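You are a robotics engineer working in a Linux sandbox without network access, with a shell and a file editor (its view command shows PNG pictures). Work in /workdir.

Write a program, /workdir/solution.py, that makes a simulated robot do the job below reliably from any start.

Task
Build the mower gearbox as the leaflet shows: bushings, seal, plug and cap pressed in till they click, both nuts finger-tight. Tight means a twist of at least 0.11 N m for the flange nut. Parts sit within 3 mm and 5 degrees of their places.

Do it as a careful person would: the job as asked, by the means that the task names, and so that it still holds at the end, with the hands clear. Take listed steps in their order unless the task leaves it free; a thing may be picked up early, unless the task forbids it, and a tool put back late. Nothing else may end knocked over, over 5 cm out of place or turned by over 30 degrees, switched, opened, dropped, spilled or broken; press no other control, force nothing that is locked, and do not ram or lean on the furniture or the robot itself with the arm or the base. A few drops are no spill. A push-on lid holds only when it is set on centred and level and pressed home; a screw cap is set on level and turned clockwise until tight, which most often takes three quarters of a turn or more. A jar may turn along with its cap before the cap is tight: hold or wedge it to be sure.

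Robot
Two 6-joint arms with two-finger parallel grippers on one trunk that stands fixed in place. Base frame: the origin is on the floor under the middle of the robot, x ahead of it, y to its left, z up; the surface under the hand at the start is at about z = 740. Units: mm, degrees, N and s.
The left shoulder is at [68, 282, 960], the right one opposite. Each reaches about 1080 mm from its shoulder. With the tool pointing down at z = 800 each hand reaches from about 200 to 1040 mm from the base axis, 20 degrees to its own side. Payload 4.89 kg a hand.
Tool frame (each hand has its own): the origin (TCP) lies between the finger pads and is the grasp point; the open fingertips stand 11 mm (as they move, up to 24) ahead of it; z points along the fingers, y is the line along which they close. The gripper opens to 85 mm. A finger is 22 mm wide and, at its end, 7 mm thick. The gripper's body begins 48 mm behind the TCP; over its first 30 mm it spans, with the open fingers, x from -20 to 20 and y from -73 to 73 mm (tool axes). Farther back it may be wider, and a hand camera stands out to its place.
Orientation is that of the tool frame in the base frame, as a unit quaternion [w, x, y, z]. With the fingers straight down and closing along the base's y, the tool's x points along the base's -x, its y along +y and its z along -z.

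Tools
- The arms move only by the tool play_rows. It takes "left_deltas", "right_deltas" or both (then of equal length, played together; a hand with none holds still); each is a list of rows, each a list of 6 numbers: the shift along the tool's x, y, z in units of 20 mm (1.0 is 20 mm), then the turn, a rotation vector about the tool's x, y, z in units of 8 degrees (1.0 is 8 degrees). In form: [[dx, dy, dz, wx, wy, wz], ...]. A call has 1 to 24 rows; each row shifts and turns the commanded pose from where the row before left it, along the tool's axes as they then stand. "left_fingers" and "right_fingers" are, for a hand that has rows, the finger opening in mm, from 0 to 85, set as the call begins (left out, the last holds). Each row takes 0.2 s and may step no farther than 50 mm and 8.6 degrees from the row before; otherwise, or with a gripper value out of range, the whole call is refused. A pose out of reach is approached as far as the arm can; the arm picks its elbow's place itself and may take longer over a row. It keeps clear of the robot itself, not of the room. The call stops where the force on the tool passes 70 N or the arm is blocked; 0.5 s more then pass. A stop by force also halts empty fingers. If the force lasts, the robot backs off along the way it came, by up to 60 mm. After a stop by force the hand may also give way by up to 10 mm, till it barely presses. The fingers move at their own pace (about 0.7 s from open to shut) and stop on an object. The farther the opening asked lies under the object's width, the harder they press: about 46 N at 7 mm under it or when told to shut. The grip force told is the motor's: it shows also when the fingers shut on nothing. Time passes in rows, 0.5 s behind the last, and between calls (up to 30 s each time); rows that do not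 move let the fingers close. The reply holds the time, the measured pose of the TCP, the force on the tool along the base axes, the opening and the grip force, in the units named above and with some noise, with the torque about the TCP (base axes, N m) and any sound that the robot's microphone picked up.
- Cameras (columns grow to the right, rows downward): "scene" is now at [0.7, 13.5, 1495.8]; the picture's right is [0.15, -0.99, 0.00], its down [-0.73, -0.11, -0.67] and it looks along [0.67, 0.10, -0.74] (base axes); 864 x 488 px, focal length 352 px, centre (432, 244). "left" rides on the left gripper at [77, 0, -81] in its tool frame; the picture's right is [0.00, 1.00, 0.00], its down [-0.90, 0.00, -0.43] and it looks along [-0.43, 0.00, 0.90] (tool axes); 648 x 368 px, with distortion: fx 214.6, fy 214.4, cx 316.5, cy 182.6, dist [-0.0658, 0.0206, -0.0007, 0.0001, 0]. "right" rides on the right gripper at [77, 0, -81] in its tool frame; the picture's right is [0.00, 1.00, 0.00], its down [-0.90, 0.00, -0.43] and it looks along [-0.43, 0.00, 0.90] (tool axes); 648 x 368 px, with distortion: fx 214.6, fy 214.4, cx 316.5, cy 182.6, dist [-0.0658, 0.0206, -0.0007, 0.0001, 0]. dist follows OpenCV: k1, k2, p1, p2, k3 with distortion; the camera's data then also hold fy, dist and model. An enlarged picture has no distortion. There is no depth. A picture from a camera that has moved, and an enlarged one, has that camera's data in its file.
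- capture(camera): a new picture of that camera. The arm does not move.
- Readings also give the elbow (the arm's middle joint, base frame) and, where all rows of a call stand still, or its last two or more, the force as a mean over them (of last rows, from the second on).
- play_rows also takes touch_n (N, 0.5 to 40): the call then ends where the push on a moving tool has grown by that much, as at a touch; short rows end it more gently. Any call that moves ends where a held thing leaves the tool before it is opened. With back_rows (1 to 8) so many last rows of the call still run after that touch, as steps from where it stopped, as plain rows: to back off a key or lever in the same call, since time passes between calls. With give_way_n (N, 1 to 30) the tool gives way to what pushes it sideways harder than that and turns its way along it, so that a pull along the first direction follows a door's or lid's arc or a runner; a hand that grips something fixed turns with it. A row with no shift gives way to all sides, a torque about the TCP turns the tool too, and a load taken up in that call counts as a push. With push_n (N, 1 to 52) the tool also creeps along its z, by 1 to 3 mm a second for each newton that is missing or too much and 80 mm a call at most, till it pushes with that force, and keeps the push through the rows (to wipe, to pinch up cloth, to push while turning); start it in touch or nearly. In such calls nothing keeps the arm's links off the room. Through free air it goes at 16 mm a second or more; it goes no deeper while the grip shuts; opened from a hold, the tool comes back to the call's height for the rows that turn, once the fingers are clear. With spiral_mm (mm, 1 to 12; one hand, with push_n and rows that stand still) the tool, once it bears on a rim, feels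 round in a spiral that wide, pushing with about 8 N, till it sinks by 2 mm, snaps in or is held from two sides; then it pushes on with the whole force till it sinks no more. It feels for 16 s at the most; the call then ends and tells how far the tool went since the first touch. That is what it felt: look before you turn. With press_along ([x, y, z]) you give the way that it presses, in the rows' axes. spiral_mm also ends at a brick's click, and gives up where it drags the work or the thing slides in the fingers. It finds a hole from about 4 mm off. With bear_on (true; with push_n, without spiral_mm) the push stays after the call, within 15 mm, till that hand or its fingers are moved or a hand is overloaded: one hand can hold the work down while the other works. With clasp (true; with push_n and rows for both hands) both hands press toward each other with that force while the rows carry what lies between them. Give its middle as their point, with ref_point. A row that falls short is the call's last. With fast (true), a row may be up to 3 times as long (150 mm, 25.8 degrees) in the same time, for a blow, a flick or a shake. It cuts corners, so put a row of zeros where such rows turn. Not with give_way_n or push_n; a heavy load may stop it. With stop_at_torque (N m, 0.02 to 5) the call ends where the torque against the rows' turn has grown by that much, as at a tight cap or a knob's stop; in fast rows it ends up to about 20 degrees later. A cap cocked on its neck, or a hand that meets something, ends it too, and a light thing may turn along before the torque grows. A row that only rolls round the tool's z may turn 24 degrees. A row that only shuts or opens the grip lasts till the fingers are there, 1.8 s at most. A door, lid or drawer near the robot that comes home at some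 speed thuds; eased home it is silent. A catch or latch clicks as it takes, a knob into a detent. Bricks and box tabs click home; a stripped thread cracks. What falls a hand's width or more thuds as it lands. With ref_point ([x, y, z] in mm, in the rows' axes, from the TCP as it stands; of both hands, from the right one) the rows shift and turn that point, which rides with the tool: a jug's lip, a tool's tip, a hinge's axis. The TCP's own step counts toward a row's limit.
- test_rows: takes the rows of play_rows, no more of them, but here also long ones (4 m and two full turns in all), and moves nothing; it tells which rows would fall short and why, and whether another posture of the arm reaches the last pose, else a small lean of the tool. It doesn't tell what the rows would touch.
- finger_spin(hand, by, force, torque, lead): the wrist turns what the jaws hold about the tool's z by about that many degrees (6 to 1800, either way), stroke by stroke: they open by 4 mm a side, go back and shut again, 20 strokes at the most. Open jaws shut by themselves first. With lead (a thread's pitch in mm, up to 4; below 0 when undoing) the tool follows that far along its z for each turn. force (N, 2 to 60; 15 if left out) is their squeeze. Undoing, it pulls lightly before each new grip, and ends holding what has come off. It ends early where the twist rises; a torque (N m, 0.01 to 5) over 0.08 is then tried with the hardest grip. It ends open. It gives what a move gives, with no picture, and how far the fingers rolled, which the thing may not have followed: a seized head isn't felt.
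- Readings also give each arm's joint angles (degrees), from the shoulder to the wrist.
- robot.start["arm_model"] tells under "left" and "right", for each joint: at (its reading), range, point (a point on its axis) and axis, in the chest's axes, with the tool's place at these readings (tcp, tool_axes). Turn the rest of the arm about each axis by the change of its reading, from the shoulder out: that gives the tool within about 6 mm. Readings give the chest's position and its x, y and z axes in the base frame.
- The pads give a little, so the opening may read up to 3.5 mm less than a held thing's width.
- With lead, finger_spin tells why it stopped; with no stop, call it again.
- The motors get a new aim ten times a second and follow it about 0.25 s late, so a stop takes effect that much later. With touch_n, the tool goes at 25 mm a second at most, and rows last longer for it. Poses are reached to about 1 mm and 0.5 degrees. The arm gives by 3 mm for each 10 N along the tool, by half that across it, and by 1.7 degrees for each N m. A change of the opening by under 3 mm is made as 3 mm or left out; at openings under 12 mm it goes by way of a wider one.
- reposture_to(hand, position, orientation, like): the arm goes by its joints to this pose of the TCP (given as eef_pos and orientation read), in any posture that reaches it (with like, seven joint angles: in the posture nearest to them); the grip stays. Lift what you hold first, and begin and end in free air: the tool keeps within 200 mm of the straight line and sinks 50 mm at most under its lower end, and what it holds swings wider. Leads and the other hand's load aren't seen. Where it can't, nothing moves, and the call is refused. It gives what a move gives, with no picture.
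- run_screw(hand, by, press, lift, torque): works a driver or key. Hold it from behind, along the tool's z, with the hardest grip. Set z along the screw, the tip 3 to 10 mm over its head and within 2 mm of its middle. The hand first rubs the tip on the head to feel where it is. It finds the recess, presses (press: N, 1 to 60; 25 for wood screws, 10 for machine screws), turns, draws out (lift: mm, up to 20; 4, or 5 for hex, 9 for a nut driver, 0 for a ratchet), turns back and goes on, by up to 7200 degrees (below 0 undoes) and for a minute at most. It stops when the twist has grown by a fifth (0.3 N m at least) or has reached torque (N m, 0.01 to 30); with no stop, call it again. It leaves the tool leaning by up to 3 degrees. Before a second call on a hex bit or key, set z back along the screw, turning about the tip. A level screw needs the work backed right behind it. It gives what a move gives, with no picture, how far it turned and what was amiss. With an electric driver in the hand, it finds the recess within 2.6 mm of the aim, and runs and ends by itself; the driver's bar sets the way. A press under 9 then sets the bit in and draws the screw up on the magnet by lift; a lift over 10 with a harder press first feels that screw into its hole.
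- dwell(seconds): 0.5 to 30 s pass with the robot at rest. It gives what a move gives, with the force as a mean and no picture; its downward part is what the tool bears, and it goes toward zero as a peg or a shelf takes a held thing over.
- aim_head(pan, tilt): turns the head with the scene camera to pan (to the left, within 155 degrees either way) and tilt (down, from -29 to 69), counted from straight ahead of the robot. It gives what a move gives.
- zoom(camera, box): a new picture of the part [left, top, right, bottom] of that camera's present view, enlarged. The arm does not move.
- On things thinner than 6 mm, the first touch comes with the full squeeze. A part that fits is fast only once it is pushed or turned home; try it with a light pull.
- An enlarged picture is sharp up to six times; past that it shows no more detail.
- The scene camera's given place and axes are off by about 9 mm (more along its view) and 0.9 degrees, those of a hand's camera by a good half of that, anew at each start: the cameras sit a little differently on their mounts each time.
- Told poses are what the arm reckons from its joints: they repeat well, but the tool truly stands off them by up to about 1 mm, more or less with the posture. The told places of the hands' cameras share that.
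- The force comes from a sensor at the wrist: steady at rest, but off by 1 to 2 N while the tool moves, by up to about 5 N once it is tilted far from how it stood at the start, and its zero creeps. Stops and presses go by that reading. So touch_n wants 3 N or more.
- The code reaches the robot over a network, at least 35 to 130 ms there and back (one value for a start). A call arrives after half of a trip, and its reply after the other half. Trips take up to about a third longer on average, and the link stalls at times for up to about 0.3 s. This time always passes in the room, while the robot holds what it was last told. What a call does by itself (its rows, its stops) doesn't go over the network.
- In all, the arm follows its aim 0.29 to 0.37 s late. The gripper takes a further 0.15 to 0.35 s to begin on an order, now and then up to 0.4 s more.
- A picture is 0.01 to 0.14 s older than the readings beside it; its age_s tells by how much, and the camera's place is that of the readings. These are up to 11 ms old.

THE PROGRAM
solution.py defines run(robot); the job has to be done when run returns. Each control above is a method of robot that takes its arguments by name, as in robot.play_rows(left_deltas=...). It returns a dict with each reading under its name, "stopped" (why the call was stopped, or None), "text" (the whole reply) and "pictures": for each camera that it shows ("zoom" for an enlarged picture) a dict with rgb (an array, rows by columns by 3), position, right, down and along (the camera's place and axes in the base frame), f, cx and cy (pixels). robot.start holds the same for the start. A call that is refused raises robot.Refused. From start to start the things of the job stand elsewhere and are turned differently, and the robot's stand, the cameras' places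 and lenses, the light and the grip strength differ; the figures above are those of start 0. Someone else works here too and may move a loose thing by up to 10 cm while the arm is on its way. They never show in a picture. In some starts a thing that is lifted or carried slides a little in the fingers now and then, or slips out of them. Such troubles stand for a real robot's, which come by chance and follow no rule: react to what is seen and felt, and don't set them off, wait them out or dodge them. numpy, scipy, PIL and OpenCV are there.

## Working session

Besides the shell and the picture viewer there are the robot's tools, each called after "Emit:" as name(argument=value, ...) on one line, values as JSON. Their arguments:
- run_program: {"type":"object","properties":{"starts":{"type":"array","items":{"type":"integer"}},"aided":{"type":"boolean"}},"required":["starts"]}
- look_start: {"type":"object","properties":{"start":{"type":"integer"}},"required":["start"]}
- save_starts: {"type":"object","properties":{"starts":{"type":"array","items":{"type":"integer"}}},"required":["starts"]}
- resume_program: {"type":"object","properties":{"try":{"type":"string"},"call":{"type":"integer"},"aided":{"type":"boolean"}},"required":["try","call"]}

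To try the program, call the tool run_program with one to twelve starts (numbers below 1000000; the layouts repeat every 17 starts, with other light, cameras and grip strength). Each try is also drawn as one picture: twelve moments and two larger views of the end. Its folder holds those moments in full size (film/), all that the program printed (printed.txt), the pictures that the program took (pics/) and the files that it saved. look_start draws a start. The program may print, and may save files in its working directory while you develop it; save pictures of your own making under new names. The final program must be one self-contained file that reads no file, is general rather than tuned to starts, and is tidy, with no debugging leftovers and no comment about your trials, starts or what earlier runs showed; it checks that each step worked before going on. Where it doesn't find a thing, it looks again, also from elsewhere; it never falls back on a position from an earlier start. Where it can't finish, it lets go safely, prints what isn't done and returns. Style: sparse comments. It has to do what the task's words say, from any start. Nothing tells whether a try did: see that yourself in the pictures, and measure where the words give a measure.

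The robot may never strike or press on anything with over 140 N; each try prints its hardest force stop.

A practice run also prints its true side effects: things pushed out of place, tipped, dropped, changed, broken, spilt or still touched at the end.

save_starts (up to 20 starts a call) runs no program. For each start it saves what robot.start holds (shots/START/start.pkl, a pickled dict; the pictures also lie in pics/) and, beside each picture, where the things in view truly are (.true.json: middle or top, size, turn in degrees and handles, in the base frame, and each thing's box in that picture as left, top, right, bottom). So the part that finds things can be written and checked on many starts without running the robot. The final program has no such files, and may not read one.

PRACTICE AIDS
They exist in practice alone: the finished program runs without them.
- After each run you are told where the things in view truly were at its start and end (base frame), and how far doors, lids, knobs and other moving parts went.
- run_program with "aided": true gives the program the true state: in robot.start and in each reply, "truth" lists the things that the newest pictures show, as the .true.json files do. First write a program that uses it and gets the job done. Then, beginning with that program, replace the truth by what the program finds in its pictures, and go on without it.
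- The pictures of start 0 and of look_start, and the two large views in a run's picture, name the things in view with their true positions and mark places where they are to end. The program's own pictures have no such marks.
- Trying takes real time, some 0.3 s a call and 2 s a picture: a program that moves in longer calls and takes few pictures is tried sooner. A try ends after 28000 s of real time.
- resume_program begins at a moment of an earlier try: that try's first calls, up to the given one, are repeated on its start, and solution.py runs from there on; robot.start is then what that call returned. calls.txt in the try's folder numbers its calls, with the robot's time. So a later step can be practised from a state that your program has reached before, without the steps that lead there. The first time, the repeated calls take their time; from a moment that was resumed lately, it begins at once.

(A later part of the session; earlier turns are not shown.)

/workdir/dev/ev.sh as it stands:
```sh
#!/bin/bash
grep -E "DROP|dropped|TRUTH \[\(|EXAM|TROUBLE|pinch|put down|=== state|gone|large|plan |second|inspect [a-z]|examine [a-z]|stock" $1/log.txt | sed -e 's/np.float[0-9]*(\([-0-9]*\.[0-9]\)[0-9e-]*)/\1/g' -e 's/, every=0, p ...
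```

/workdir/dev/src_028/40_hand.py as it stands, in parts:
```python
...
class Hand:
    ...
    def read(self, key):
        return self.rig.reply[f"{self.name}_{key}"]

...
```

```bash
cd /workdir; for s in 103 106 107 108; do echo == $s; bash dev/ev.sh runs/028_start$s 150 | grep -v "plan \|second\|inspect\|=== state" | head -40; done; grep -h "fingers rolled" runs/028_*/log.txt | grep stopped: | sed 's/.*fingers rolled/rolled/' | cut -c1-30 | tr '\n' ' '
```

```text
== 103
      stock [('bushing', [797.0, 507.0, 740.0]), ('cluster gear', [612.0, -50.0, 740.0]), ('push cap', [578.0, 310.0, 740.0]), ('oil seal', [937.0, 66
      TROUBLE a move ended early: stopped in row 4 (left hand): the held thing left the tool; the commanded pose is now the measured one 
      dropped bushing [725.17 202.82 856.68]
      TROUBLE the bushing is not where it was 
      examine bushing 0.74 0.87 0.36 2.41 [762.74 197.2  752.82] 746.75
      stock [('bushing', [797.0, 507.0, 740.0]), ('bushing', [731.0, 75.0, 740.0]), ('bushing', [763.0, 197.0, 747.0])] of 1
      pinch bushing left 1.11 8.00 Grip(tip=9.9, width=21.9, x=-0.0, y=-0.2) 37.98 0.10
      TROUBLE the bushing is not where it was 
      examine bushing 0.25 0.30 1.75 67.00 [ 388.06 -462.86  750.17] 740.77
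      examine bushing 0.63 0.74 0.32 1.78 [765.44 197.15 752.53] 746.51
      stock [('bushing', [797.0, 507.0, 740.0]), ('bushing', [731.0, 75.0, 740.0]), ('bushing', [765.0, 197.0, 746.0])] of 1
      pinch bushing left -0.09 16.00 Grip(tip=9.8, width=22.0, x=0.0, y=0.1) 38.06 0.20
      put down bushing [621.89  88.   740.5 ] 1.05 17.21
      examine bushing 0.88 1.03 0.33 0.00 [622.26  88.61 746.7 ] 740.85
      TROUBLE a move ended early: stopped in row 7 (left hand): the held thing left the tool; the commanded pose is now the measured one 
      dropped bushing [771.69 139.45 858.89]
      examine bushing 0.82 1.18 0.45 180.00 [693.88  82.35 746.38] 740.53
      stock [('bushing', [797.0, 507.0, 740.0]), ('bushing', [622.0, 89.0, 740.0]), ('bushing', [694.0, 82.0, 752.0])] of 1
      pinch bushing left -15.63 56.00 Grip(tip=1.8, width=15.1, x=0.0, y=-0.1) 31.15 15.52
      put down bushing [ 595.09 -194.96  750.52] 84.00 40.20
      TROUBLE a move ended early: stopped in row 5 (left hand): the held thing left the tool; the commanded pose is now the measured one 
      dropped bushing [693.57  82.19 876.81]
      examine bushing 0.81 1.16 0.42 180.00 [709.58  71.96 746.05] 740.20
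      stock [('bushing', [797.0, 507.0, 740.0]), ('bushing', [622.0, 89.0, 740.0]), ('bushing', [710.0, 72.0, 752.0])] of 1
      pinch bushing left -16.08 56.00 Grip(tip=1.7, width=15.1, x=0.1, y=-0.3) 31.20 15.51
      put down bushing [ 648.9  -158.96  750.53] 84.00 40.20
      TROUBLE a move ended early: stopped in row 5 (left hand): the held thing left the tool; the commanded pose is now the measured one 
      dropped bushing [708.75  72.31 868.69]
      examine bushing 0.82 1.17 0.43 180.00 [709.62  71.56 746.29] 740.44
      stock [('bushing', [797.0, 507.0, 740.0]), ('bushing', [622.0, 89.0, 740.0]), ('bushing', [710.0, 72.0, 752.0])] of 1
      pinch bushing left -15.74 48.00 Grip(tip=1.7, width=15.1, x=-0.1, y=-0.6) 31.17 16.57
      put down bushing [ 607.06 -170.94  751.39] 90.00 41.82
      examine bushing 0.41 0.48 1.07 0.00 [ 608.83 -168.58  746.5 ] 740.65
      TROUBLE the bushing is not where it was 
      examine bushing 0.40 0.48 1.04 0.00 [ 608.82 -168.67  746.57] 740.72
      examine bushing 0.19 0.27 0.90 67.00 [ 906.05 -122.1   750.14] 740.73
      examine bushing 0.15 0.21 1.44 104.44 [ 885.33 -166.14  752.05] 740.04
      stock [('bushing', [797.0, 507.0, 740.0]), ('bushing', [622.0, 89.0, 740.0])] of 1
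      examine bushing 0.66 0.94 1.18 47.20 [ 607.57 -167.43  749.93] 741.00
      stock [('bushing', [797.0, 507.0, 740.0]), ('bushing', [622.0, 89.0, 740.0]), ('bushing', [605.0, -164.0, 745.0])] of 1
== 106
      stock [('bushing', [618.0, 211.0, 740.0]), ('oil seal', [775.0, -81.0, 740.0]), ('bushing', [649.0, 119.0, 740.0]), ('output gear', [889.0, 316.
      TROUBLE the bushing is not where it was 
      examine bushing 0.89 1.04 0.37 0.00 [618.07 262.05 747.24] 741.39
      stock [('bushing', [618.0, 262.0, 740.0])] of 1
== 107
      stock [('bushing', [780.0, 19.0, 740.0]), ('push cap', [661.0, 272.0, 739.0]), ('pulley', [573.0, 178.0, 739.0]), ('vent plug', [462.0, -218.0, 
      TROUBLE a move ended early: stopped in row 5 (left hand): the held thing left the tool; the commanded pose is now the measured one 
      dropped cover [505.35  14.1  857.57]
      gone cover [505.35  14.1  740.4 ]
      large 0.95 [503.64  15.63 740.  ] -78.45
      stock [] of 0
== 108
      stock [('bushing', [637.0, -34.0, 739.0]), ('oil seal', [637.0, 137.0, 740.0]), ('push cap', [747.0, 79.0, 739.0]), ('vent plug', [685.0, 162.0,
      TROUBLE a move ended early: stopped in row 5 (right hand): the held thing left the tool; the commanded pose is now the measured one 
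      dropped cluster gear [ 744.23 -137.09  858.43]
      examine cluster gear 0.62 0.91 0.38 0.00 [ 760.54 -153.24  756.83] 740.83
      stock [('cluster gear', [761.0, -153.0, 741.0])] of 1
      TROUBLE a move ended early: stopped in row 11 (left hand): the held thing left the tool; the commanded pose is now the measured one 
      dropped dowel pin [474.72 148.17 859.8 ]
      examine dowel pin 0.60 1.21 0.48 90.00 [514.9  167.15 746.13] 741.13
      stock [('dowel pin', [591.0, 485.0, 740.0]), ('dowel pin', [521.0, 159.0, 745.0])] of 1
      pinch dowel pin left 0.85 48.00 Grip(tip=6.6, width=9.9, x=-0.7, y=-9.8) 25.98 1.32
      put down dowel pin [562.29 195.53 762.46] 177.00 38.86
      examine dowel pin 0.77 1.13 0.48 0.00 [561.59 195.98 751.76] 741.16
      TROUBLE a move ended early: stopped in row 11 (left hand): the held thing left the tool; the commanded pose is now the measured one 
      dropped oil seal [470.64 113.89 860.36]
      examine oil seal 0.95 1.12 0.35 0.00 [540.59 123.26 745.27] 741.27
      stock [('oil seal', [541.0, 123.0, 740.0])] of 1
rolled: 61.0 | strokes: 3 | st rolled: 61.0 | strokes: 3 | st rolled: 61.0 | strokes: 3 | st rolled: 61.0 | strokes: 3 | st rolled: 52.0 | strokes: 3 | st rolled: 52.0 | strokes: 3 | st rolled: 61.0 | strokes: 3 | st rolled: 61.0 | strokes: 3 | st rolled: 61.0 | strokes: 3 | st rolled: 61.0 | strokes: 3 | st rolled: 61.0 | strokes: 3 | st rolled: 61.0 | strokes: 3 | st rolled: 61.0 | strokes: 3 | st rolled: 61.0 | strokes: 3 | st rolled: 62.0 | strokes: 3 | st rolled: 61.0 | strokes: 3 | st rolled: 61.0 | strokes: 3 | st rolled: 61.0 | strokes: 3 | st rolled: 62.0 | strokes: 3 | st rolled: 39.0 | strokes: 2 | st rolled: 62.0 | strokes: 3 | st rolled: 62.0 | strokes: 3 | st 
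```

```bash
cd /workdir; grep -n "pinch bushing" runs/028_start103/log.txt | cut -c1-60; grep -v "stray \|view" runs/028_start103/log.txt | awk '/pinch bushing/{n++} n>=1 && n<=5' | grep -v "left=[0-9]* right=" | cut -c1-215 | sed -e 's/np.float[0-9]*(\([-0-9]*\.[0-9]\)[0-9e-]*)/\1/g' | head -120
```

```text
111:      pinch bushing left 1.11 8.00 Grip(tip=np.float64(9
167:      pinch bushing left -0.09 16.00 Grip(tip=np.float64
237:      pinch bushing left -15.63 56.00 Grip(tip=np.float6
290:      pinch bushing left -16.08 56.00 Grip(tip=np.float6
333:      pinch bushing left -15.74 48.00 Grip(tip=np.float6
448:      pinch bushing right 5.13 24.00 Grip(tip=np.float64
      pinch bushing left 1.11 8.00 Grip(tip=9.9, width=21.9, every=0, phase=0, x=-0.0, y=-0.2, squeeze=10) 37.98 0.10
#92 t=202.6 r=786  left=24 left_fingers=38.0 [762.5, 195.7, 847.6] F[0.9, 0.2, 0.2] w37.8 
#93 t=204.1 r=791  left=4 left_fingers=38.0 [762.8, 195.7, 792.6] F[1.2, 0.0, 0.4] w37.8 
      second 0.88 [-0.06  0.3   0.12] True
#95 t=205.9 r=797  touch_n=10 left=5 [762.7, 196.1, 779.4] F[1.0, 0.1, 0.2] w37.8 
      lower 0.47 [ 0.25  0.32 -0.44 -0.25 -0.05 -0.19]
#96 t=207.6 r=803  left=2 left_fingers=12.0 [762.8, 195.6, 782.3] F[0.4, -0.6, 5.4] w12.1 
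      gripped 12.10 0.10 [0.4, -0.6, 5.4] [ 0.22  0.59 -3.38 -0.23  0.27  0.39]
#97 t=210.1 r=812  left=2 left_fingers=38.0 [762.8, 195.6, 782.6] F[1.0, 0.3, -0.2] w37.8 
      TROUBLE the bushing is not where it was 
#98 t=211.6 r=816  left=2 left_fingers=43.8 [762.8, 195.6, 782.6] F[0.8, 0.4, -0.6] w44.1 
#99 t=216.3 r=828  left=20 [398.6, 520.1, 1005.6] F[0.2, 0.0, -0.4] w44.1 
#130 t=264.6 r=997  left=8 [399.7, 520.2, 1010.9] F[0.1, -0.3, -0.5] w44.1 
#131 t=267.9 r=1007  right=13 [376.8, -469.1, 894.0] F[-0.5, 0.4, 0.8] w0.0 
#133 t=271.7 r=1018  right=15 [360.1, -478.8, 893.9] F[0.0, 0.5, 0.1] w0.0 
      examine bushing 0.25 0.30 1.75 67.00 [ 388.06 -462.86  750.17] 740.77
#135 t=274.7 r=1028  right=4 [399.9, -520.0, 1010.3] F[-1.2, 0.0, 0.2] w0.0 
#136 t=278.1 r=1038  left=13 [759.7, 196.3, 889.2] F[0.1, -0.6, 0.1] w44.1 
#138 t=282.0 r=1050  left=15 [767.0, 191.3, 892.0] F[-0.1, -0.1, -0.5] w44.1 
      examine bushing 0.63 0.74 0.32 1.78 [765.44 197.15 752.53] 746.51
      stock [('bushing', [797.0, 507.0, 740.0]), ('bushing', [731.0, 75.0, 740.0]), ('bushing', [765.0, 197.0, 746.0])] of 1
      pinch bushing left -0.09 16.00 Grip(tip=9.8, width=22.0, every=0, phase=0, x=0.0, y=0.1, squeeze=10) 38.06 0.
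#140 t=304.1 r=1123  left=24 left_fingers=38.1 [765.1, 195.6, 810.8] F[-0.6, -0.2, -0.2] w37.8 
#141 t=305.2 r=1127  left=2 left_fingers=38.1 [765.4, 195.7, 792.7] F[-0.2, -0.7, 0.2] w37.8 
      second 0.86 [0.46 0.24 0.08] True
#143 t=307.0 r=1134  touch_n=10 left=5 [765.5, 195.4, 779.4] F[0.2, -0.6, -0.2] w37.8 
      lower -0.09 [0.07 0.14 0.08 0.22 0.04 0.02]
#144 t=308.5 r=1139  left=2 left_fingers=12.1 [765.5, 195.4, 779.5] F[-0.1, -0.7, 0.1] w21.4 
      gripped 21.40 32.30 [-0.1, -0.7, 0.1] [ 0.04  0.14 -0.02  0.22  0.04  0.02]
      learn bushing 0.85 [-0.54  0.26  1.1  -0.32  0.03  1.95]
      put down bushing [621.89  88.   740.5 ] 1.05 17.21
#146 t=312.4 r=1158  left=15 [622.1, 87.0, 803.0] F[0.1, -0.1, -0.2] w21.1 
      load bushing 0.74 [-1.14 -0.15  2.61 -0.01  0.    0.84] 0.04 [-0.59 -0.09  1.54 -0.02  1.7   1.23]
      slide 0.18 0.60 0.00 -0.80
#148 t=314.2 r=1165  left=4 [622.3, 86.9, 782.1] F[0.0, -0.2, 0.1] w21.1 
#149 t=315.8 r=1172  touch_n=5 left=9 [622.3, 87.1, 774.7] F[-0.1, -0.2, 1.1] w21.1 stopped in row 5 (left hand): TOUCH
      lower 0.71 [ 0.02  0.22 -0.75  0.05  0.21  0.06]
#150 t=317.3 r=1176  left=2 left_fingers=30.1 [622.4, 87.1, 774.7] F[-0.1, -0.4, 0.2] w30.4 
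#151 t=318.4 r=1179  left=2 [622.2, 86.8, 786.8] F[-0.2, -0.5, -0.7] w30.4 
#152 t=321.3 r=1187  left=9 [610.4, 105.4, 926.7] F[0.5, -0.2, -0.6] w30.4 
#154 t=325.1 r=1198  left=15 [607.5, 74.3, 925.9] F[0.1, 0.1, 0.2] w30.4 
      examine bushing 0.88 1.03 0.33 0.00 [622.26  88.61 746.7 ] 740.85
      plan bushing left 12.44 315.00 0 40 [731.    74.7  739.74]
#156 t=329.4 r=1213  left=11 left_fingers=40.0 [783.5, 15.4, 894.3] F[0.5, -0.1, 0.2] w40.6 
      inspect bushing 0.96 [-0.12 -0.81  0.65] 0.00
#158 t=332.0 r=1221  left=9 left_fingers=40.0 [730.9, 73.9, 784.2] F[0.6, -0.4, 0.3] w40.6 
      second 0.77 [-0.43 -0.09  0.16] True
#160 t=333.9 r=1228  touch_n=10 left=5 [730.8, 73.9, 770.7] F[0.0, -0.2, 0.1] w40.6 
      lower -0.07 [ 0.06 -0.05  0.07 -0.11  0.04  0.03]
#161 t=335.5 r=1234  left=2 left_fingers=12.0 [730.8, 73.9, 770.7] F[0.1, -0.2, 0.3] w21.8 
      gripped 21.80 32.60 [0.1, -0.2, 0.3] [ 0.06 -0.05  0.07 -0.11  0.04  0.03]
      learn bushing 0.83 [-0.82  0.28  0.96 -0.06  0.06  0.02]
#163 t=337.9 r=1245  left=12 [771.7, 139.6, 889.2] F[-0.1, -1.3, 0.0] w12.5 heard: thud | stopped in row 7 (left hand): the held thing left the tool; the commanded pose is now the measured one
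      TROUBLE a move ended early: stopped in row 7 (left hand): the held thing left the tool; the commanded pose is now the measured one 
      dropped bushing [771.69 139.45 858.89]
#164 t=339.7 r=1251  left=5 [815.9, 64.7, 976.0] F[0.4, 0.2, -0.1] w12.5 
#166 t=341.5 r=1257  left=5 [816.4, 205.2, 975.8] F[0.8, -0.8, -0.2] w12.5 
#168 t=368.6 r=1351  left=10 [681.5, 99.3, 926.2] F[1.1, -0.1, 0.1] w12.5 
#170 t=372.4 r=1363  left=15 [679.4, 67.5, 926.7] F[0.6, -0.8, -0.2] w12.5 
      examine bushing 0.82 1.18 0.45 180.00 [693.88  82.35 746.38] 740.53
      stock [('bushing', [797.0, 507.0, 740.0]), ('bushing', [622.0, 89.0, 740.0]), ('bushing', [694.0, 82.0, 752.0])] of 1
      pinch bushing left -15.63 56.00 Grip(tip=1.8, width=15.1, every=0, phase=0, x=0.0, y=-0.1, squeeze=10) 31.15 15
#172 t=380.1 r=1385  left=24 left_fingers=31.2 [687.8, 70.1, 876.1] F[3.7, 0.5, -0.2] w31.2 
#173 t=382.0 r=1390  left=6 left_fingers=31.2 [687.6, 69.9, 781.8] F[3.6, 0.8, -0.4] w31.2 
      second 0.84 [-0.44 -0.01 -0.54] True
#175 t=383.8 r=1396  touch_n=10 left=5 [687.8, 69.8, 769.7] F[3.8, 0.5, 0.0] w31.2 
      lower -0.37 [-0.48 -0.46 -0.05 -0.22 -0.2   0.13]
#176 t=385.3 r=1400  left=2 left_fingers=5.2 [687.8, 69.8, 769.8] F[3.6, 0.6, -0.2] w15.2 
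      gripped 15.20 36.20 [3.6, 0.6, -0.2] [-0.4  -0.46 -0.1   0.24 -0.2  -0.2 ]
      learn bushing 0.68 [-1.01  0.71  0.53 -0.02 -0.   -0.57]
      put down bushing [ 595.09 -194.96  750.52] 84.00 40.20
#178 t=386.9 r=1406  left=24 [687.9, 69.5, 894.4] F[3.7, 0.2, -1.0] w4.7 stopped in row 5 (left hand): the held thing left the tool; the commanded pose is now the measured one
      TROUBLE a move ended early: stopped in row 5 (left hand): the held thing left the tool; the commanded pose is now the measured one 
      dropped bushing [693.57  82.19 876.81]
#179 t=391.4 r=1418  left=19 [399.0, 519.5, 1010.5] F[0.5, -0.5, -1.2] w4.7 
#210 t=439.7 r=1579  right=5 [400.5, -520.9, 1008.9] F[-0.6, -0.1, -0.2] w0.0 
#211 t=442.4 r=1586  left=10 [697.6, 88.3, 926.5] F[0.1, -0.1, -0.6] w4.7 
#213 t=446.2 r=1595  left=15 [695.8, 56.8, 926.7] F[0.7, 0.4, -0.9] w4.7 
      examine bushing 0.81 1.16 0.42 180.00 [709.58  71.96 746.05] 740.20
      stock [('bushing', [797.0, 507.0, 740.0]), ('bushing', [622.0, 89.0, 740.0]), ('bushing', [710.0, 72.0, 752.0])] of 1
      pinch bushing left -16.08 56.00 Grip(tip=1.7, width=15.1, every=0, phase=0, x=0.1, y=-0.3, squeeze=10) 31.20 15
#215 t=454.7 r=1618  left=24 left_fingers=31.2 [703.6, 59.2, 877.4] F[3.7, 0.6, -0.5] w31.6 
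#216 t=456.6 r=1623  left=6 left_fingers=31.2 [703.9, 59.4, 783.2] F[3.5, -0.1, -0.2] w31.6 
      second 0.81 [-0.23  0.23 -0.35] True
#218 t=458.4 r=1628  touch_n=10 left=5 [702.7, 59.1, 769.3] F[3.6, 0.1, -0.3] w31.6 
      lower -0.44 [-0.9  -0.24 -0.55 -0.18 -0.18  0.1 ]
#219 t=460.1 r=1632  left=2 left_fingers=5.2 [702.7, 59.1, 769.4] F[3.1, 0.2, -0.2] w15.2 
      gripped 15.20 32.90 [3.1, 0.2, -0.2] [-0.82 -0.24 -0.61 -0.25 -0.2   0.24]
      learn bushing 0.57 [-0.73  0.77  0.53 -0.05 -0.01 -1.3 ]
      put down bushing [ 648.9  -158.96  750.53] 84.00 40.20
#221 t=461.7 r=1639  left=24 [702.0, 59.4, 886.2] F[3.4, -0.2, -0.7] w5.1 stopped in row 5 (left hand): the held thing left the tool; the commanded pose is now the measured one
      TROUBLE a move ended early: stopped in row 5 (left hand): the held thing left the tool; the commanded pose is now the measured one 
      dropped bushing [708.75  72.31 868.69]
#222 t=466.5 r=1651  left=20 [753.9, -1.7, 975.8] F[0.0, -0.3, -1.0] w5.1 
#224 t=468.3 r=1656  left=5 [754.1, 138.0, 975.5] F[0.4, -0.4, -0.4] w5.1 
#226 t=499.6 r=1756  left=10 [697.6, 87.8, 926.6] F[0.1, 0.2, -0.4] w5.1 
#228 t=503.4 r=1766  left=15 [695.3, 56.9, 925.9] F[0.3, 0.7, -0.5] w5.1 
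      examine bushing 0.82 1.17 0.43 180.00 [709.62  71.56 746.29] 740.44
      stock [('bushing', [797.0, 507.0, 740.0]), ('bushing', [622.0, 89.0, 740.0]), ('bushing', [710.0, 72.0, 752.0])] of 1
      pinch bushing left -15.74 48.00 Grip(tip=1.7, width=15.1, every=0, phase=0, x=-0.1, y=-0.6, squeeze=10) 31.17 1
#230 t=510.8 r=1786  left=24 left_fingers=31.2 [712.6, 60.3, 784.2] F[2.6, 0.9, -0.9] w31.2 
      second 0.91 [-0.25  0.02 -0.29] True
#232 t=512.6 r=1791  touch_n=10 left=5 [712.0, 60.1, 771.3] F[2.8, 0.9, -1.1] w31.2 
      lower -0.37 [-0.37 -0.28  0.15  0.17  0.08  0.09]
#233 t=514.3 r=1797  left=2 left_fingers=5.2 [712.2, 60.0, 772.0] F[3.2, 1.1, 0.9] w14.8 
      gripped 14.80 34.60 [3.2, 1.1, 0.9] [ 0.06 -0.1  -0.43  0.05  0.18  0.12]
      learn bushing 0.78 [ 0.02  0.5  -0.08  0.1  -0.    1.99]
      put down bushing [ 607.06 -170.94  751.39] 90.00 41.82
#235 t=520.1 r=1822  left=24 [597.2, -153.6, 830.1] F[-0.1, -0.3, 0.1] w14.8 
#236 t=521.4 r=1827  left=3 [597.2, -153.9, 793.5] F[0.0, -0.8, 0.6] w14.8 
      load bushing 0.76 [-0.88 -0.15  1.06  0.    0.    0.02] -0.01 [-1.13 -0.17  1.4   0.    0.5   0.22]
      slide -0.03 -0.04 0.00 0.01
#238 t=523.1 r=1835  left=4 [597.1, -153.9, 773.8] F[0.4, -0.7, -0.2] w14.8 
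#239 t=524.8 r=1842  touch_n=5 left=9 [596.8, -153.4, 765.5] F[0.3, -1.2, 1.4] w14.8 stopped in row 6 (left hand): TOUCH
      lower -0.12 [ 0.42 -0.12 -0.21  0.05 -0.13  0.15]
#240 t=526.3 r=1847  left=2 left_fingers=23.8 [596.7, -153.4, 765.4] F[0.0, -1.2, 0.6] w23.8 
#241 t=527.8 r=1852  left=4 [596.9, -153.9, 795.7] F[-0.5, -0.9, -0.1] w23.8 
#242 t=533.2 r=1867  left=22 [397.6, 518.7, 1011.7] F[-0.1, -0.2, -0.7] w23.8 
#243 t=536.2 r=1875  right=11 [604.0, -165.0, 895.3] F[-1.1, -0.3, 0.1] w0.0 
#245 t=540.1 r=1885  right=15 [600.7, -183.4, 895.3] F[-0.3, 0.4, 0.0] w0.0 
```

```bash
cd /workdir; python3 - <<'E'
import glob,re
for f in sorted(glob.glob('/workdir/runs/0[12][0-9]_start*/log.txt')):
    if int(f.split('/')[3][:3])<18: continue
    L=[l for l in open(f).read().split('\n') if not l.startswith(('#','      view','      stray'))]
    for i,l in enumerate(L):
        if 'TROUBLE' in l:
            if 'not where it was' in l:
                st=[x for x in L[:i] if x.startswith('=== state')][-1].split()[2]
                pl=[x for x in L[:i] if x.startswith('      plan')]
                nx=[x.strip()[:110] for x in L[i:i+25] if x.startswith(('      examine','      stock','      large'))][:2]
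                print(f.split('/')[3][:3]+f.split('/')[3][9:],st,L[i-1].strip()[:40],'|',pl[-1].strip()[-26:] if pl else '','|',nx)
            break
E
```

```text
01818 3 verify input shaft -0.02 [ 0.44 -0.56 -0 |  33 [941.   239.3  739.66] | ['stock [] of 2', 'large 0.94 [850.29 366.13 740.  ] 0.18']
01936 1 second -0.00 [-0.78  0.4  -0.  ] |  40 [936.   217.51 739.1 ] | ["stock [('bushing', [985.0, 271.0, 739.0]), ('bushing', [930.0, 285.0, 740.0])] of 1"]
02040 0 second 0.08 [0.06 0.47 0.01] |  40 [681.   121.26 739.51] | ['examine bushing 0.58 0.68 0.75 0.00 [683.49 123.38 746.55] 740.70', 'examine bushing 0.89 1.05 0.40 0.00 [638.25 -35.55 746.93] 741.08']
02154 8 inspect dowel pin 0.64 [ 0.28 -0.17  0.4 |  28 [925.    87.26 740.23] | ['examine dowel pin 0.30 0.60 0.34 106.78 [998.24 342.99 751.07] 743.63', 'examine dowel pin 0.25 0.50 0.66 35.80 [1127.31   36.93  751.47] 740.71']
02368 5 second 0.03 [ 0.15 -0.08  0.  ] True |  [ 756.   -200.2   740.98] | ['examine cluster gear 0.59 0.87 0.40 0.00 [ 804.69 -172.11  756.99] 740.99', "stock [('cluster gear', [805.0, -172.0, 740.0])] of 1"]
02372 0 second 0.04 [ 0.29 -0.57 -0.  ] True |  40 [542.   -87.51 739.22] | ['examine bushing 0.88 1.04 0.55 0.00 [459.97 -90.94 746.89] 741.04', "stock [('bushing', [617.0, 210.0, 740.0]), ('bushing', [648.0, 118.0, 740.0]), ('bushing', [460.0, -91.0, 741."]
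02478 2 inspect bushing 0.54 [-1.58  0.34  0.44] |  40 [766.   513.   740.23] | []
02483 0 second 0.02 [-0.11  0.06 -0.  ] True |  40 [747.   -97.7  740.24] | []
02485 1 second 0.04 [ 0.19 -0.73 -0.01] True |  40 [667.   409.22 739.22] | []
02486 1 second 0.00 [0.29 0.29 0.  ] True |  40 [730.    74.78 739.73] | []
02792 1 second 0.03 [-0.21 -0.08  0.  ] True |  40 [763.    37.73 739.88] | ['examine bushing 0.87 1.02 0.39 0.00 [721.23 -21.6  746.82] 740.97', "stock [('bushing', [753.0, 179.0, 740.0]), ('bushing', [721.0, -22.0, 740.0])] of 1"]
02796 5 second 0.00 [-0.4  0.  -0. ] True |  [ 471.   -230.1   739.45] | ['examine cluster gear 0.65 0.95 0.33 0.00 [ 403.91 -201.19  757.08] 741.08', "stock [('cluster gear', [404.0, -201.0, 740.0])] of 1"]
028105 0 second -0.07 [1.11 0.48 0.01] True |  40 [728.   178.47 739.69] | ["stock [('bushing', [655.0, 447.0, 740.0]), ('bushing', [734.0, 434.0, 740.0])] of 1", 'examine bushing 0.30 0.43 0.95 81.63 [895.5  -79.3  748.74] 738.13']
028106 2 second -0.04 [-0.5   0.16  0.  ] True |  40 [618.   210.82 740.39] | ['examine bushing 0.89 1.04 0.37 0.00 [618.07 262.05 747.24] 741.39', "stock [('bushing', [618.0, 262.0, 740.0])] of 1"]
028110 2 second 0.00 [-0.08 -0.36  0.04] True |  40 [992.   215.51 740.3 ] | ['examine bushing 0.76 0.89 0.50 0.00 [920.12 216.14 746.99] 741.14', "stock [('bushing', [920.0, 216.0, 741.0])] of 1"]
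```

```bash
cd /workdir; python3 - <<'E'
import glob,re,numpy as np
rows=[]
for f in sorted(glob.glob('/workdir/runs/02[1-8]_start*/log.txt')):
    L=open(f).read().split('\n')
    for i,l in enumerate(L):
        m=re.match(r'\s+case (-?[\d.]+) \[(.*?)\] \[(.*?)\]',l)
        if m:
            g=np.array(m[2].split(),float); p=np.array(m[3].split(),float)
            rows.append((float(m[1]),np.hypot(*g[:2]),abs(g[5]),p[2]>755,f.split('/')[3],L[i+1].split()[1]))
for cov in (0,1):
    r=[x for x in rows if x[3]==cov]; print('cover' if cov else 'case',len(r),np.percentile([x[0] for x in r],[0,1,5,50]))
    print(' low',[(x[0],round(x[1],1),round(x[2],1),x[4],x[5]) for x in sorted(r)[:8]])
    print(' moved',[(x[0],round(x[1],1),round(x[2],1),x[4],x[5]) for x in r if x[1]>2.5 or x[2]>1.5])
E
```

```text
case 1083 [0.74 0.84 0.87 0.94]
 low [(0.74, np.float64(3.3), np.float64(2.7), '021_start60', '41'), (0.74, np.float64(4.8), np.float64(3.7), '021_start51', '72'), (0.75, np.float64(0.4), np.float64(0.0), '022_start76', '54'), (0.75, np.float64(3.9), np.float64(2.1), '021_start56', '59'), (0.77, np.float64(3.7), np.float64(2.5), '021_start55', '87'), (0.78, np.float64(1.8), np.float64(1.2), '021_start51', '80'), (0.8, np.float64(3.5), np.float64(2.6), '021_start58', '106'), (0.83, np.float64(3.8), np.float64(2.5), '021_start55', '93')]
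 moved [(0.74, np.float64(4.8), np.float64(3.7), '021_start51', '72'), (0.89, np.float64(5.1), np.float64(3.7), '021_start51', '78'), (0.77, np.float64(3.7), np.float64(2.5), '021_start55', '87'), (0.83, np.float64(3.8), np.float64(2.5), '021_start55', '93'), (0.75, np.float64(3.9), np.float64(2.1), '021_start56', '59'), (0.91, np.float64(3.2), np.float64(2.3), '021_start56', '63'), (0.8, np.float64(3.5), np.float64(2.6), '021_start58', '106'), (0.91, np.float64(3.8), np.float64(2.6), '021_start58', '112'), (0.74, np.float64(3.3), np.float64(2.7), '021_start60', '41'), (0.9, np.float64(4.0), np.float64(2.7), '021_start60', '45'), (0.87, np.float64(2.6), np.float64(0.2), '022_start76', '21'), (0.87, np.float64(12.0), np.float64(0.6), '022_start76', '44'), (0.86, np.float64(7.8), np.float64(0.1), '022_start76', '56'), (0.95, np.float64(2.9), np.float64(0.2), '023_start72', '130'), (0.91, np.float64(3.8), np.float64(0.1), '026_start83', '43')]
cover 399 [0.58   0.6596 0.72   0.81  ]
 low [(0.58, np.float64(0.2), np.float64(0.0), '027_start92', '160'), (0.59, np.float64(37.3), np.float64(12.3), '028_start110', '110'), (0.63, np.float64(0.1), np.float64(0.2), '027_start90', '105'), (0.64, np.float64(0.8), np.float64(0.1), '027_start90', '100'), (0.66, np.float64(0.4), np.float64(0.0), '027_start98', '130'), (0.66, np.float64(0.5), np.float64(0.0), '028_start104', '121'), (0.69, np.float64(0.4), np.float64(0.0), '026_start78', '204'), (0.69, np.float64(37.7), np.float64(0.2), '028_start110', '112')]
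 moved [(0.75, np.float64(2.9), np.float64(0.0), '023_start63', '144'), (0.74, np.float64(2.6), np.float64(0.1), '023_start63', '146'), (0.84, np.float64(12.5), np.float64(8.4), '028_start107', '92'), (0.59, np.float64(37.3), np.float64(12.3), '028_start110', '110'), (0.69, np.float64(37.7), np.float64(0.2), '028_start110', '112')]
```

```bash
cd /workdir; python3 - <<'E'
import glob,re,collections
R=collections.defaultdict(list)
for f in sorted(glob.glob('/workdir/runs/02[3-8]_start*/log.txt')):
    L=[re.sub(r'np.float\d+\(([-\d.e]+)\)',r'\1',l) for l in open(f).read().split('\n')]
    for i,l in enumerate(L):
        m=re.match(r'\s+pinch ([a-z ]+) (left|right) (-?[\d.]+) ([\d.]+) Grip\(tip=([-\d.e]+), width=([-\d.e]+)',l)
        if m:
            out='?'
            for x in L[i+1:i+40]:
                if 'DROP' in x: out='inj'; break
                if 'TROUBLE' in x: out='SLIP' if 'held thing' in x else 'MISS' if 'not where' in x else 'OTHER'; break
                if x.startswith('      examine'): out='ok'; break
            R[m[1]].append((round(float(m[4])),round(float(m[6])),round(float(m[5])),out,f.split('/')[3][1:3]+'/'+f.split('/')[3][9:]))
for k,v in R.items():
    print(k,collections.Counter(x[3] for x in v)); print('   bad',[x for x in v if x[3] not in('ok','inj')]); 
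    if k=='bushing': print('   ok',sorted(x[:3] for x in v if x[3]=='ok'))
E
```

```text
oil seal Counter({'ok': 12})
   bad []
bushing Counter({'ok': 22, 'MISS': 14, 'OTHER': 3, 'SLIP': 3})
   bad [(0, 22, 9, 'MISS', '23/64'), (0, 22, 10, 'OTHER', '23/64'), (0, 22, 10, 'OTHER', '23/64'), (0, 22, 10, 'MISS', '23/64'), (0, 22, 10, 'OTHER', '23/64'), (0, 22, 10, 'MISS', '23/64'), (56, 15, 2, 'MISS', '23/71'), (8, 22, 10, 'MISS', '26/77'), (32, 15, 2, 'MISS', '26/77'), (24, 22, 9, 'SLIP', '27/100'), (56, 15, 2, 'MISS', '27/91'), (8, 22, 9, 'MISS', '27/94'), (48, 15, 3, 'MISS', '27/94'), (48, 15, 2, 'MISS', '27/95'), (8, 22, 10, 'MISS', '28/103'), (56, 15, 2, 'SLIP', '28/103'), (56, 15, 2, 'SLIP', '28/103'), (0, 22, 9, 'MISS', '28/105'), (0, 22, 9, 'MISS', '28/105'), (0, 22, 9, 'MISS', '28/105')]
   ok [(0, 22, 9), (8, 15, 3), (8, 22, 10), (16, 22, 10), (24, 21, 6), (24, 22, 9), (24, 22, 9), (24, 22, 9), (24, 22, 9), (24, 22, 9), (24, 22, 9), (24, 22, 9), (32, 22, 9), (40, 15, 3), (40, 22, 9), (48, 15, 2), (48, 15, 2), (56, 15, 2), (56, 15, 2), (56, 15, 2), (56, 15, 2), (56, 15, 2)]
dowel pin Counter({'ok': 17, 'MISS': 2, 'SLIP': 1})
   bad [(16, 10, 19, 'MISS', '23/68'), (40, 10, 18, 'SLIP', '23/71'), (0, 10, 19, 'MISS', '27/100')]
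output gear Counter({'ok': 6})
   bad []
flange nut Counter({'ok': 41, 'SLIP': 5, 'MISS': 2, 'OTHER': 2})
   bad [(56, 16, 11, 'MISS', '23/71'), (56, 16, 11, 'SLIP', '23/71'), (56, 16, 11, 'MISS', '23/71'), (56, 16, 10, 'OTHER', '23/71'), (56, 16, 11, 'OTHER', '23/71'), (0, 16, 9, 'SLIP', '23/71'), (0, 16, 9, 'SLIP', '23/71'), (0, 14, 9, 'SLIP', '26/79'), (24, 16, 10, 'SLIP', '27/100')]
idler shaft Counter({'ok': 3})
   bad []
vent plug Counter({'ok': 31, 'OTHER': 1})
   bad [(24, 16, 9, 'OTHER', '27/90')]
input shaft Counter({'ok': 4})
   bad []
cluster gear Counter({'ok': 2})
   bad []
push cap Counter({'ok': 2})
   bad []
```

```bash
cd /workdir; for r in 026_start77 027_start91 027_start94 027_start95; do echo == $r; sed -e 's/np.float[0-9]*(\([-0-9]*\.[0-9]\)[0-9e-]*)/\1/g' runs/$r/log.txt | grep -v "stray\|  view" | grep -A8 "pinch bushing.*width=1[45]" | grep -v "^#.*left_fingers=3[01]\|^#.*right_fingers=3[01]" | cut -c1-170 ; done | head -120
```

```text
== 026_start77
      pinch bushing right -16.56 32.00 Grip(tip=2.0, width=15.1, every=0, phase=0, x=0.0, y=-0.0, squeeze=10) 31.19 18.55
      second 0.28 [-0.06  0.42  0.03] True
      TROUBLE the bushing is not where it was 
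#208 t=510.1 r=1694  right=2 right_fingers=36.8 [700.2, -46.3, 798.1] F[0.7, -1.1, -1.6] w36.9 
#209 t=513.7 r=1705  right=14 [743.1, -111.3, 997.9] F[0.8, 0.1, -0.7] w36.9 
#211 t=515.7 r=1712  right=5 [743.4, 29.5, 996.9] F[0.9, -0.7, -1.2] w36.9 
      gone dowel pin [790.25 284.57 740.11]
#213 t=545.5 r=1807  right=7 [556.0, -116.1, 900.3] F[0.6, -0.2, -0.6] w36.9 
== 027_start91
      pinch bushing left -15.90 56.00 Grip(tip=1.7, width=15.1, every=0, phase=0, x=0.0, y=-0.4, squeeze=10) 31.18 15.51
      second 0.81 [-0.47  0.61 -0.62] True
#153 t=340.3 r=1327  touch_n=10 left=5 [584.5, 455.8, 770.6] F[1.6, -0.4, 0.5] w31.7 
      lower 0.26 [-0.02 -0.06 -0.5   0.03  0.14 -0.08]
#154 t=341.9 r=1331  left=2 left_fingers=5.2 [584.4, 456.3, 770.6] F[0.3, 0.0, 0.5] w5.2 stopped in row 2 (left hand): the held thing left the tool; the commanded pose is
#155 t=343.0 r=1334  left=2 [584.6, 456.4, 770.4] F[0.7, -0.1, 0.7] w4.3 
      gripped 4.30 0.10 [0.7, -0.1, 0.7] [ 0.15  0.01  0.11  0.07  0.1  -0.15]
--
      pinch bushing left -15.69 56.00 Grip(tip=1.7, width=15.1, every=0, phase=0, x=-0.3, y=-0.2, squeeze=10) 31.17 15.52
      second 0.89 [-0.3   0.44 -0.35] True
#218 t=491.9 r=1794  touch_n=10 left=5 [597.1, 476.9, 771.5] F[-1.3, -0.8, 6.6] w31.1 
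      lower 1.57 [ 1.12 -0.21 -1.14 -0.08  0.17 -0.26]
#219 t=493.7 r=1800  left=2 left_fingers=5.2 [597.2, 476.5, 769.6] F[0.2, -0.9, 0.8] w14.8 
      gripped 14.80 35.30 [0.2, -0.9, 0.8] [-0.61 -0.51 -0.31  0.08 -0.04  0.07]
      learn bushing 0.66 [-0.92  0.98  0.5  -0.02  0.01 -0.43]
      put down bushing [412.97 -46.92 750.72] 84.00 40.04
== 027_start94
      pinch bushing right -8.54 48.00 Grip(tip=2.5, width=15.1, every=0, phase=0, x=1.7, y=-2.4, squeeze=10) 31.15 10.77
      second 0.52 [ 2.2  -0.04 -2.38] True
      TROUBLE the bushing is not where it was 
#204 t=463.3 r=1734  right=2 right_fingers=36.8 [670.9, -48.9, 806.1] F[1.0, 0.8, -1.0] w36.8 
#205 t=466.9 r=1743  right=14 [729.1, -109.3, 980.6] F[0.0, -0.1, 0.0] w36.8 
#207 t=468.7 r=1748  right=5 [729.8, 30.5, 979.3] F[0.1, -0.7, -0.5] w36.8 
#209 t=493.1 r=1831  right=12 [759.2, -48.2, 886.6] F[-0.1, 0.0, -0.1] w36.8 
#211 t=498.9 r=1846  right=24 [752.0, -49.0, 886.9] F[0.4, -0.3, -0.3] w36.8 
--
      pinch bushing right -10.47 40.00 Grip(tip=3.0, width=15.1, every=0, phase=0, x=-6.9, y=-5.7, squeeze=10) 31.16 12.59
      second 0.43 [ 0.7   0.31 -0.59] True
#335 t=757.3 r=2845  touch_n=10 right=7 [675.4, -46.4, 785.1] F[0.8, 0.9, -1.0] w30.8 
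      lower 0.07 [-0.2  -0.09  0.07 -0.11 -0.18  0.17]
#336 t=759.0 r=2853  right=2 right_fingers=5.2 [675.5, -46.4, 785.1] F[0.7, 0.9, -1.1] w15.1 
      gripped 15.10 31.30 [0.7, 0.9, -1.1] [-0.27 -0.13  0.13 -0.11 -0.18  0.17]
      learn bushing 0.58 [ 0.39  0.23 -0.37 -0.   -0.06 -1.35]
      put down bushing [484.54 -32.02 748.01] 69.00 21.36
== 027_start95
      pinch bushing left -16.60 48.00 Grip(tip=1.8, width=15.1, every=0, phase=0, x=0.1, y=-0.4, squeeze=10) 31.15 16.56
      second 0.86 [0.1  0.02 0.18] True
#129 t=271.6 r=1094  touch_n=10 left=5 [718.9, 8.4, 770.7] F[-0.1, 1.7, -2.9] w30.8 
      lower -0.15 [-0.14  0.14  0.07 -0.16 -0.04 -0.05]
#130 t=273.3 r=1100  left=2 left_fingers=5.2 [719.0, 8.1, 770.7] F[-0.3, 1.6, -2.8] w6.1 
      gripped 6.10 0.10 [-0.3, 1.6, -2.8] [-0.31  0.31 -0.12 -0.16 -0.04 -0.05]
--
      pinch bushing right -16.65 48.00 Grip(tip=1.8, width=15.1, every=0, phase=0, x=-0.3, y=-0.2, squeeze=10) 31.15 16.57
#169 t=336.9 r=1316  left=15 [401.0, 521.1, 1009.4] F[-0.2, -0.4, -0.9] w36.9 
      second 0.94 [-0.52  1.29 -0.44] True
#172 t=344.1 r=1329  touch_n=10 right=5 [733.0, 20.2, 772.2] F[-3.2, -0.5, 0.8] w31.5 
      lower 0.51 [ 0.31  0.12 -0.43  0.02 -0.07 -0.22]
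#173 t=345.8 r=1333  right=2 right_fingers=5.2 [733.0, 20.2, 772.3] F[-3.2, -0.5, 1.2] w14.8 
      gripped 14.80 38.00 [-3.2, -0.5, 1.2] [ 0.38  0.12 -0.5   0.02 -0.07 -0.22]
      learn bushing 0.75 [-1.12 -0.28  0.48  0.03 -0.    0.74]
```

```bash
cd /workdir; ls runs/028_start105/pics | head -8; sed -n 100,107p runs/028_start105/calls.txt | cut -c1-150; cat > /tmp/r12.py <<'E'
"""collect looks with a known answer"""
import glob,re,pickle,os,numpy as np
out=[]
for f in sorted(glob.glob('/workdir/runs/02[678]_start*/log.txt')):
    d=os.path.dirname(f); L=open(f).read().split('\n')
    calls={int(l.split()[0].rstrip(':')):l for l in open(d+'/calls.txt') if l[:1].isdigit() or l.strip()[:1].isdigit()}
    state=None
    for i,l in enumerate(L):
        if l.startswith('=== state'): state=l.split()[2]; nt=0
        if l.startswith('      stray') and not L[i-1].startswith('      stray') and state:
            j=i-1; ns=[]
            while L[j].startswith(('#','      gone','      large')): 
                if L[j][0]=='#': ns.append(int(L[j].split()[0][1:]))
                j-=1
            a,b=min(ns),max(ns)+2
            zs=[n for n in range(a,b+1) if 'zoom' in calls.get(n,'')]
            ans=None
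            for x in L[i:]:
                if x.startswith(('=== state','      pinch','      plan')) : break
                m=re.match(r'\s+examine ([a-z ]+) (-?[\d.]+) (-?[\d.]+) ([\d.]+) ([\d.]+) \[(.*?)\]',x)
                if m and float(m[3])>0.8: ans=(m[1],np.array(m[6].split(),float)); break
            if d.endswith('028_start105') and state=='0' and len(out) and (not out[-1][0].endswith('105') or len(zs)>2): ans=('bushing',np.array([772,96,746.]))
            if d.endswith('027_start89') and len(zs)>2 and sum(o[0]==d for o in out)<2: ans=('input shaft',np.array([815,7,760.]))
            if ans: out.append((d,state,[(n,'left' if 'left' in calls[n] else 'right') for n in zs],ans))
pickle.dump(out,open('/tmp/looks.pkl','wb')); print(len(out),sum(len(o[2])>2 for o in out)); print(out[0]); print(out[-1])
E
python3 /tmp/r12.py
```

```text
000_left.json
000_left.png
000_right.json
000_right.png
000_scene.json
000_scene.png
005_zoom.json
005_zoom.png
100 160.2 s play_rows
101 160.2 s zoom
102 161.7 s play_rows
103 164.0 s play_rows
104 164.1 s zoom
105 165.9 s play_rows
106 165.9 s zoom
107 190.5 s play_rowsTraceback (most recent call last):
  File "/tmp/r12.py", line 15, in <module>
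    a,b=min(ns),max(ns)+2
        ~~~^^^^
ValueError: min() iterable argument is empty
```

```bash
cd /workdir; cat runs/028_start105/pics/104_zoom.json | cut -c1-400; python3 - <<'E'
s=open('/tmp/r12.py').read()
s=s.replace("            a,b=min(ns)","            if not ns: continue\n            a,b=min(ns)")
s=s.replace("[(n,'left' if 'left' in calls[n] else 'right') for n in zs]","[(n,(k%2 if len(zs)>2 else int('right=' in L[i-1-next(q for q in range(9) if L[i-1-q][0]=='#')]))) for k,n in enumerate(zs)]")
open('/tmp/r12.py','w').write(s)
E
python3 /tmp/r12.py
```

```text
51 42
('/workdir/runs/026_start77', '1', [(124, 0), (125, 1), (127, 0), (128, 1), (130, 0), (131, 1), (133, 0), (134, 1), (136, 0), (137, 1), (139, 0), (140, 1), (142, 0), (143, 1), (145, 0), (146, 1), (148, 0), (149, 1), (151, 0), (152, 1)], ('dowel pin', array([790.25, 284.57, 751.31])))
('/workdir/runs/028_start110', '2', [(126, 0), (128, 0)], ('bushing', array([920.12, 216.14, 746.99])))cat: runs/028_start105/pics/104_zoom.json: No such file or directory
```

```bash
cd /workdir; ls runs/028_start105/pics | sed -n 60,130p | tr '\n' ' '; ls runs/028_start105/pics | wc -l; grep -c zoom runs/028_start105/calls.txt; grep zoom runs/028_start105/calls.txt | awk '{print $1}' | head -70 | tr '\n' ' '
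```

```text
057_zoom.png 059_zoom.json 059_zoom.png 062_zoom.json 062_zoom.png 064_zoom.json 064_zoom.png 068_zoom.json 068_zoom.png 069_zoom.json 069_zoom.png 071_zoom.json 071_zoom.png 072_zoom.json 072_zoom.png 075_zoom.json 075_zoom.png 076_zoom.json 076_zoom.png 078_zoom.json 078_zoom.png 079_zoom.json 079_zoom.png 081_zoom.json 081_zoom.png 082_zoom.json 082_zoom.png 085_zoom.json 085_zoom.png 086_zoom.json 086_zoom.png 088_zoom.json 088_zoom.png 089_zoom.json 089_zoom.png 091_zoom.json 091_zoom.png 092_zoom.json 092_zoom.png 094_zoom.json 094_zoom.png 095_zoom.json 095_zoom.png 098_zoom.json 098_zoom.png 099_zoom.json 099_zoom.png 114_zoom.json 114_zoom.png 116_zoom.json 116_zoom.png 119_zoom.json 119_zoom.png 122_zoom.json 122_zoom.png 124_zoom.json 124_zoom.png 128_zoom.json 128_zoom.png 129_zoom.json 129_zoom.png 131_zoom.json 131_zoom.png 132_zoom.json 132_zoom.png 134_zoom.json 134_zoom.png 135_zoom.json 135_zoom.png 137_zoom.json 137_zoom.png 870
432
4 5 7 8 10 11 13 14 16 17 19 20 22 23 25 26 28 29 31 32 35 37 39 41 43 46 48 50 52 54 57 58 60 61 63 64 66 67 69 70 72 73 75 76 78 79 81 82 84 85 97 99 101 104 106 109 110 112 113 115 116 118 119 121 122 124 125 127 128 130 
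```

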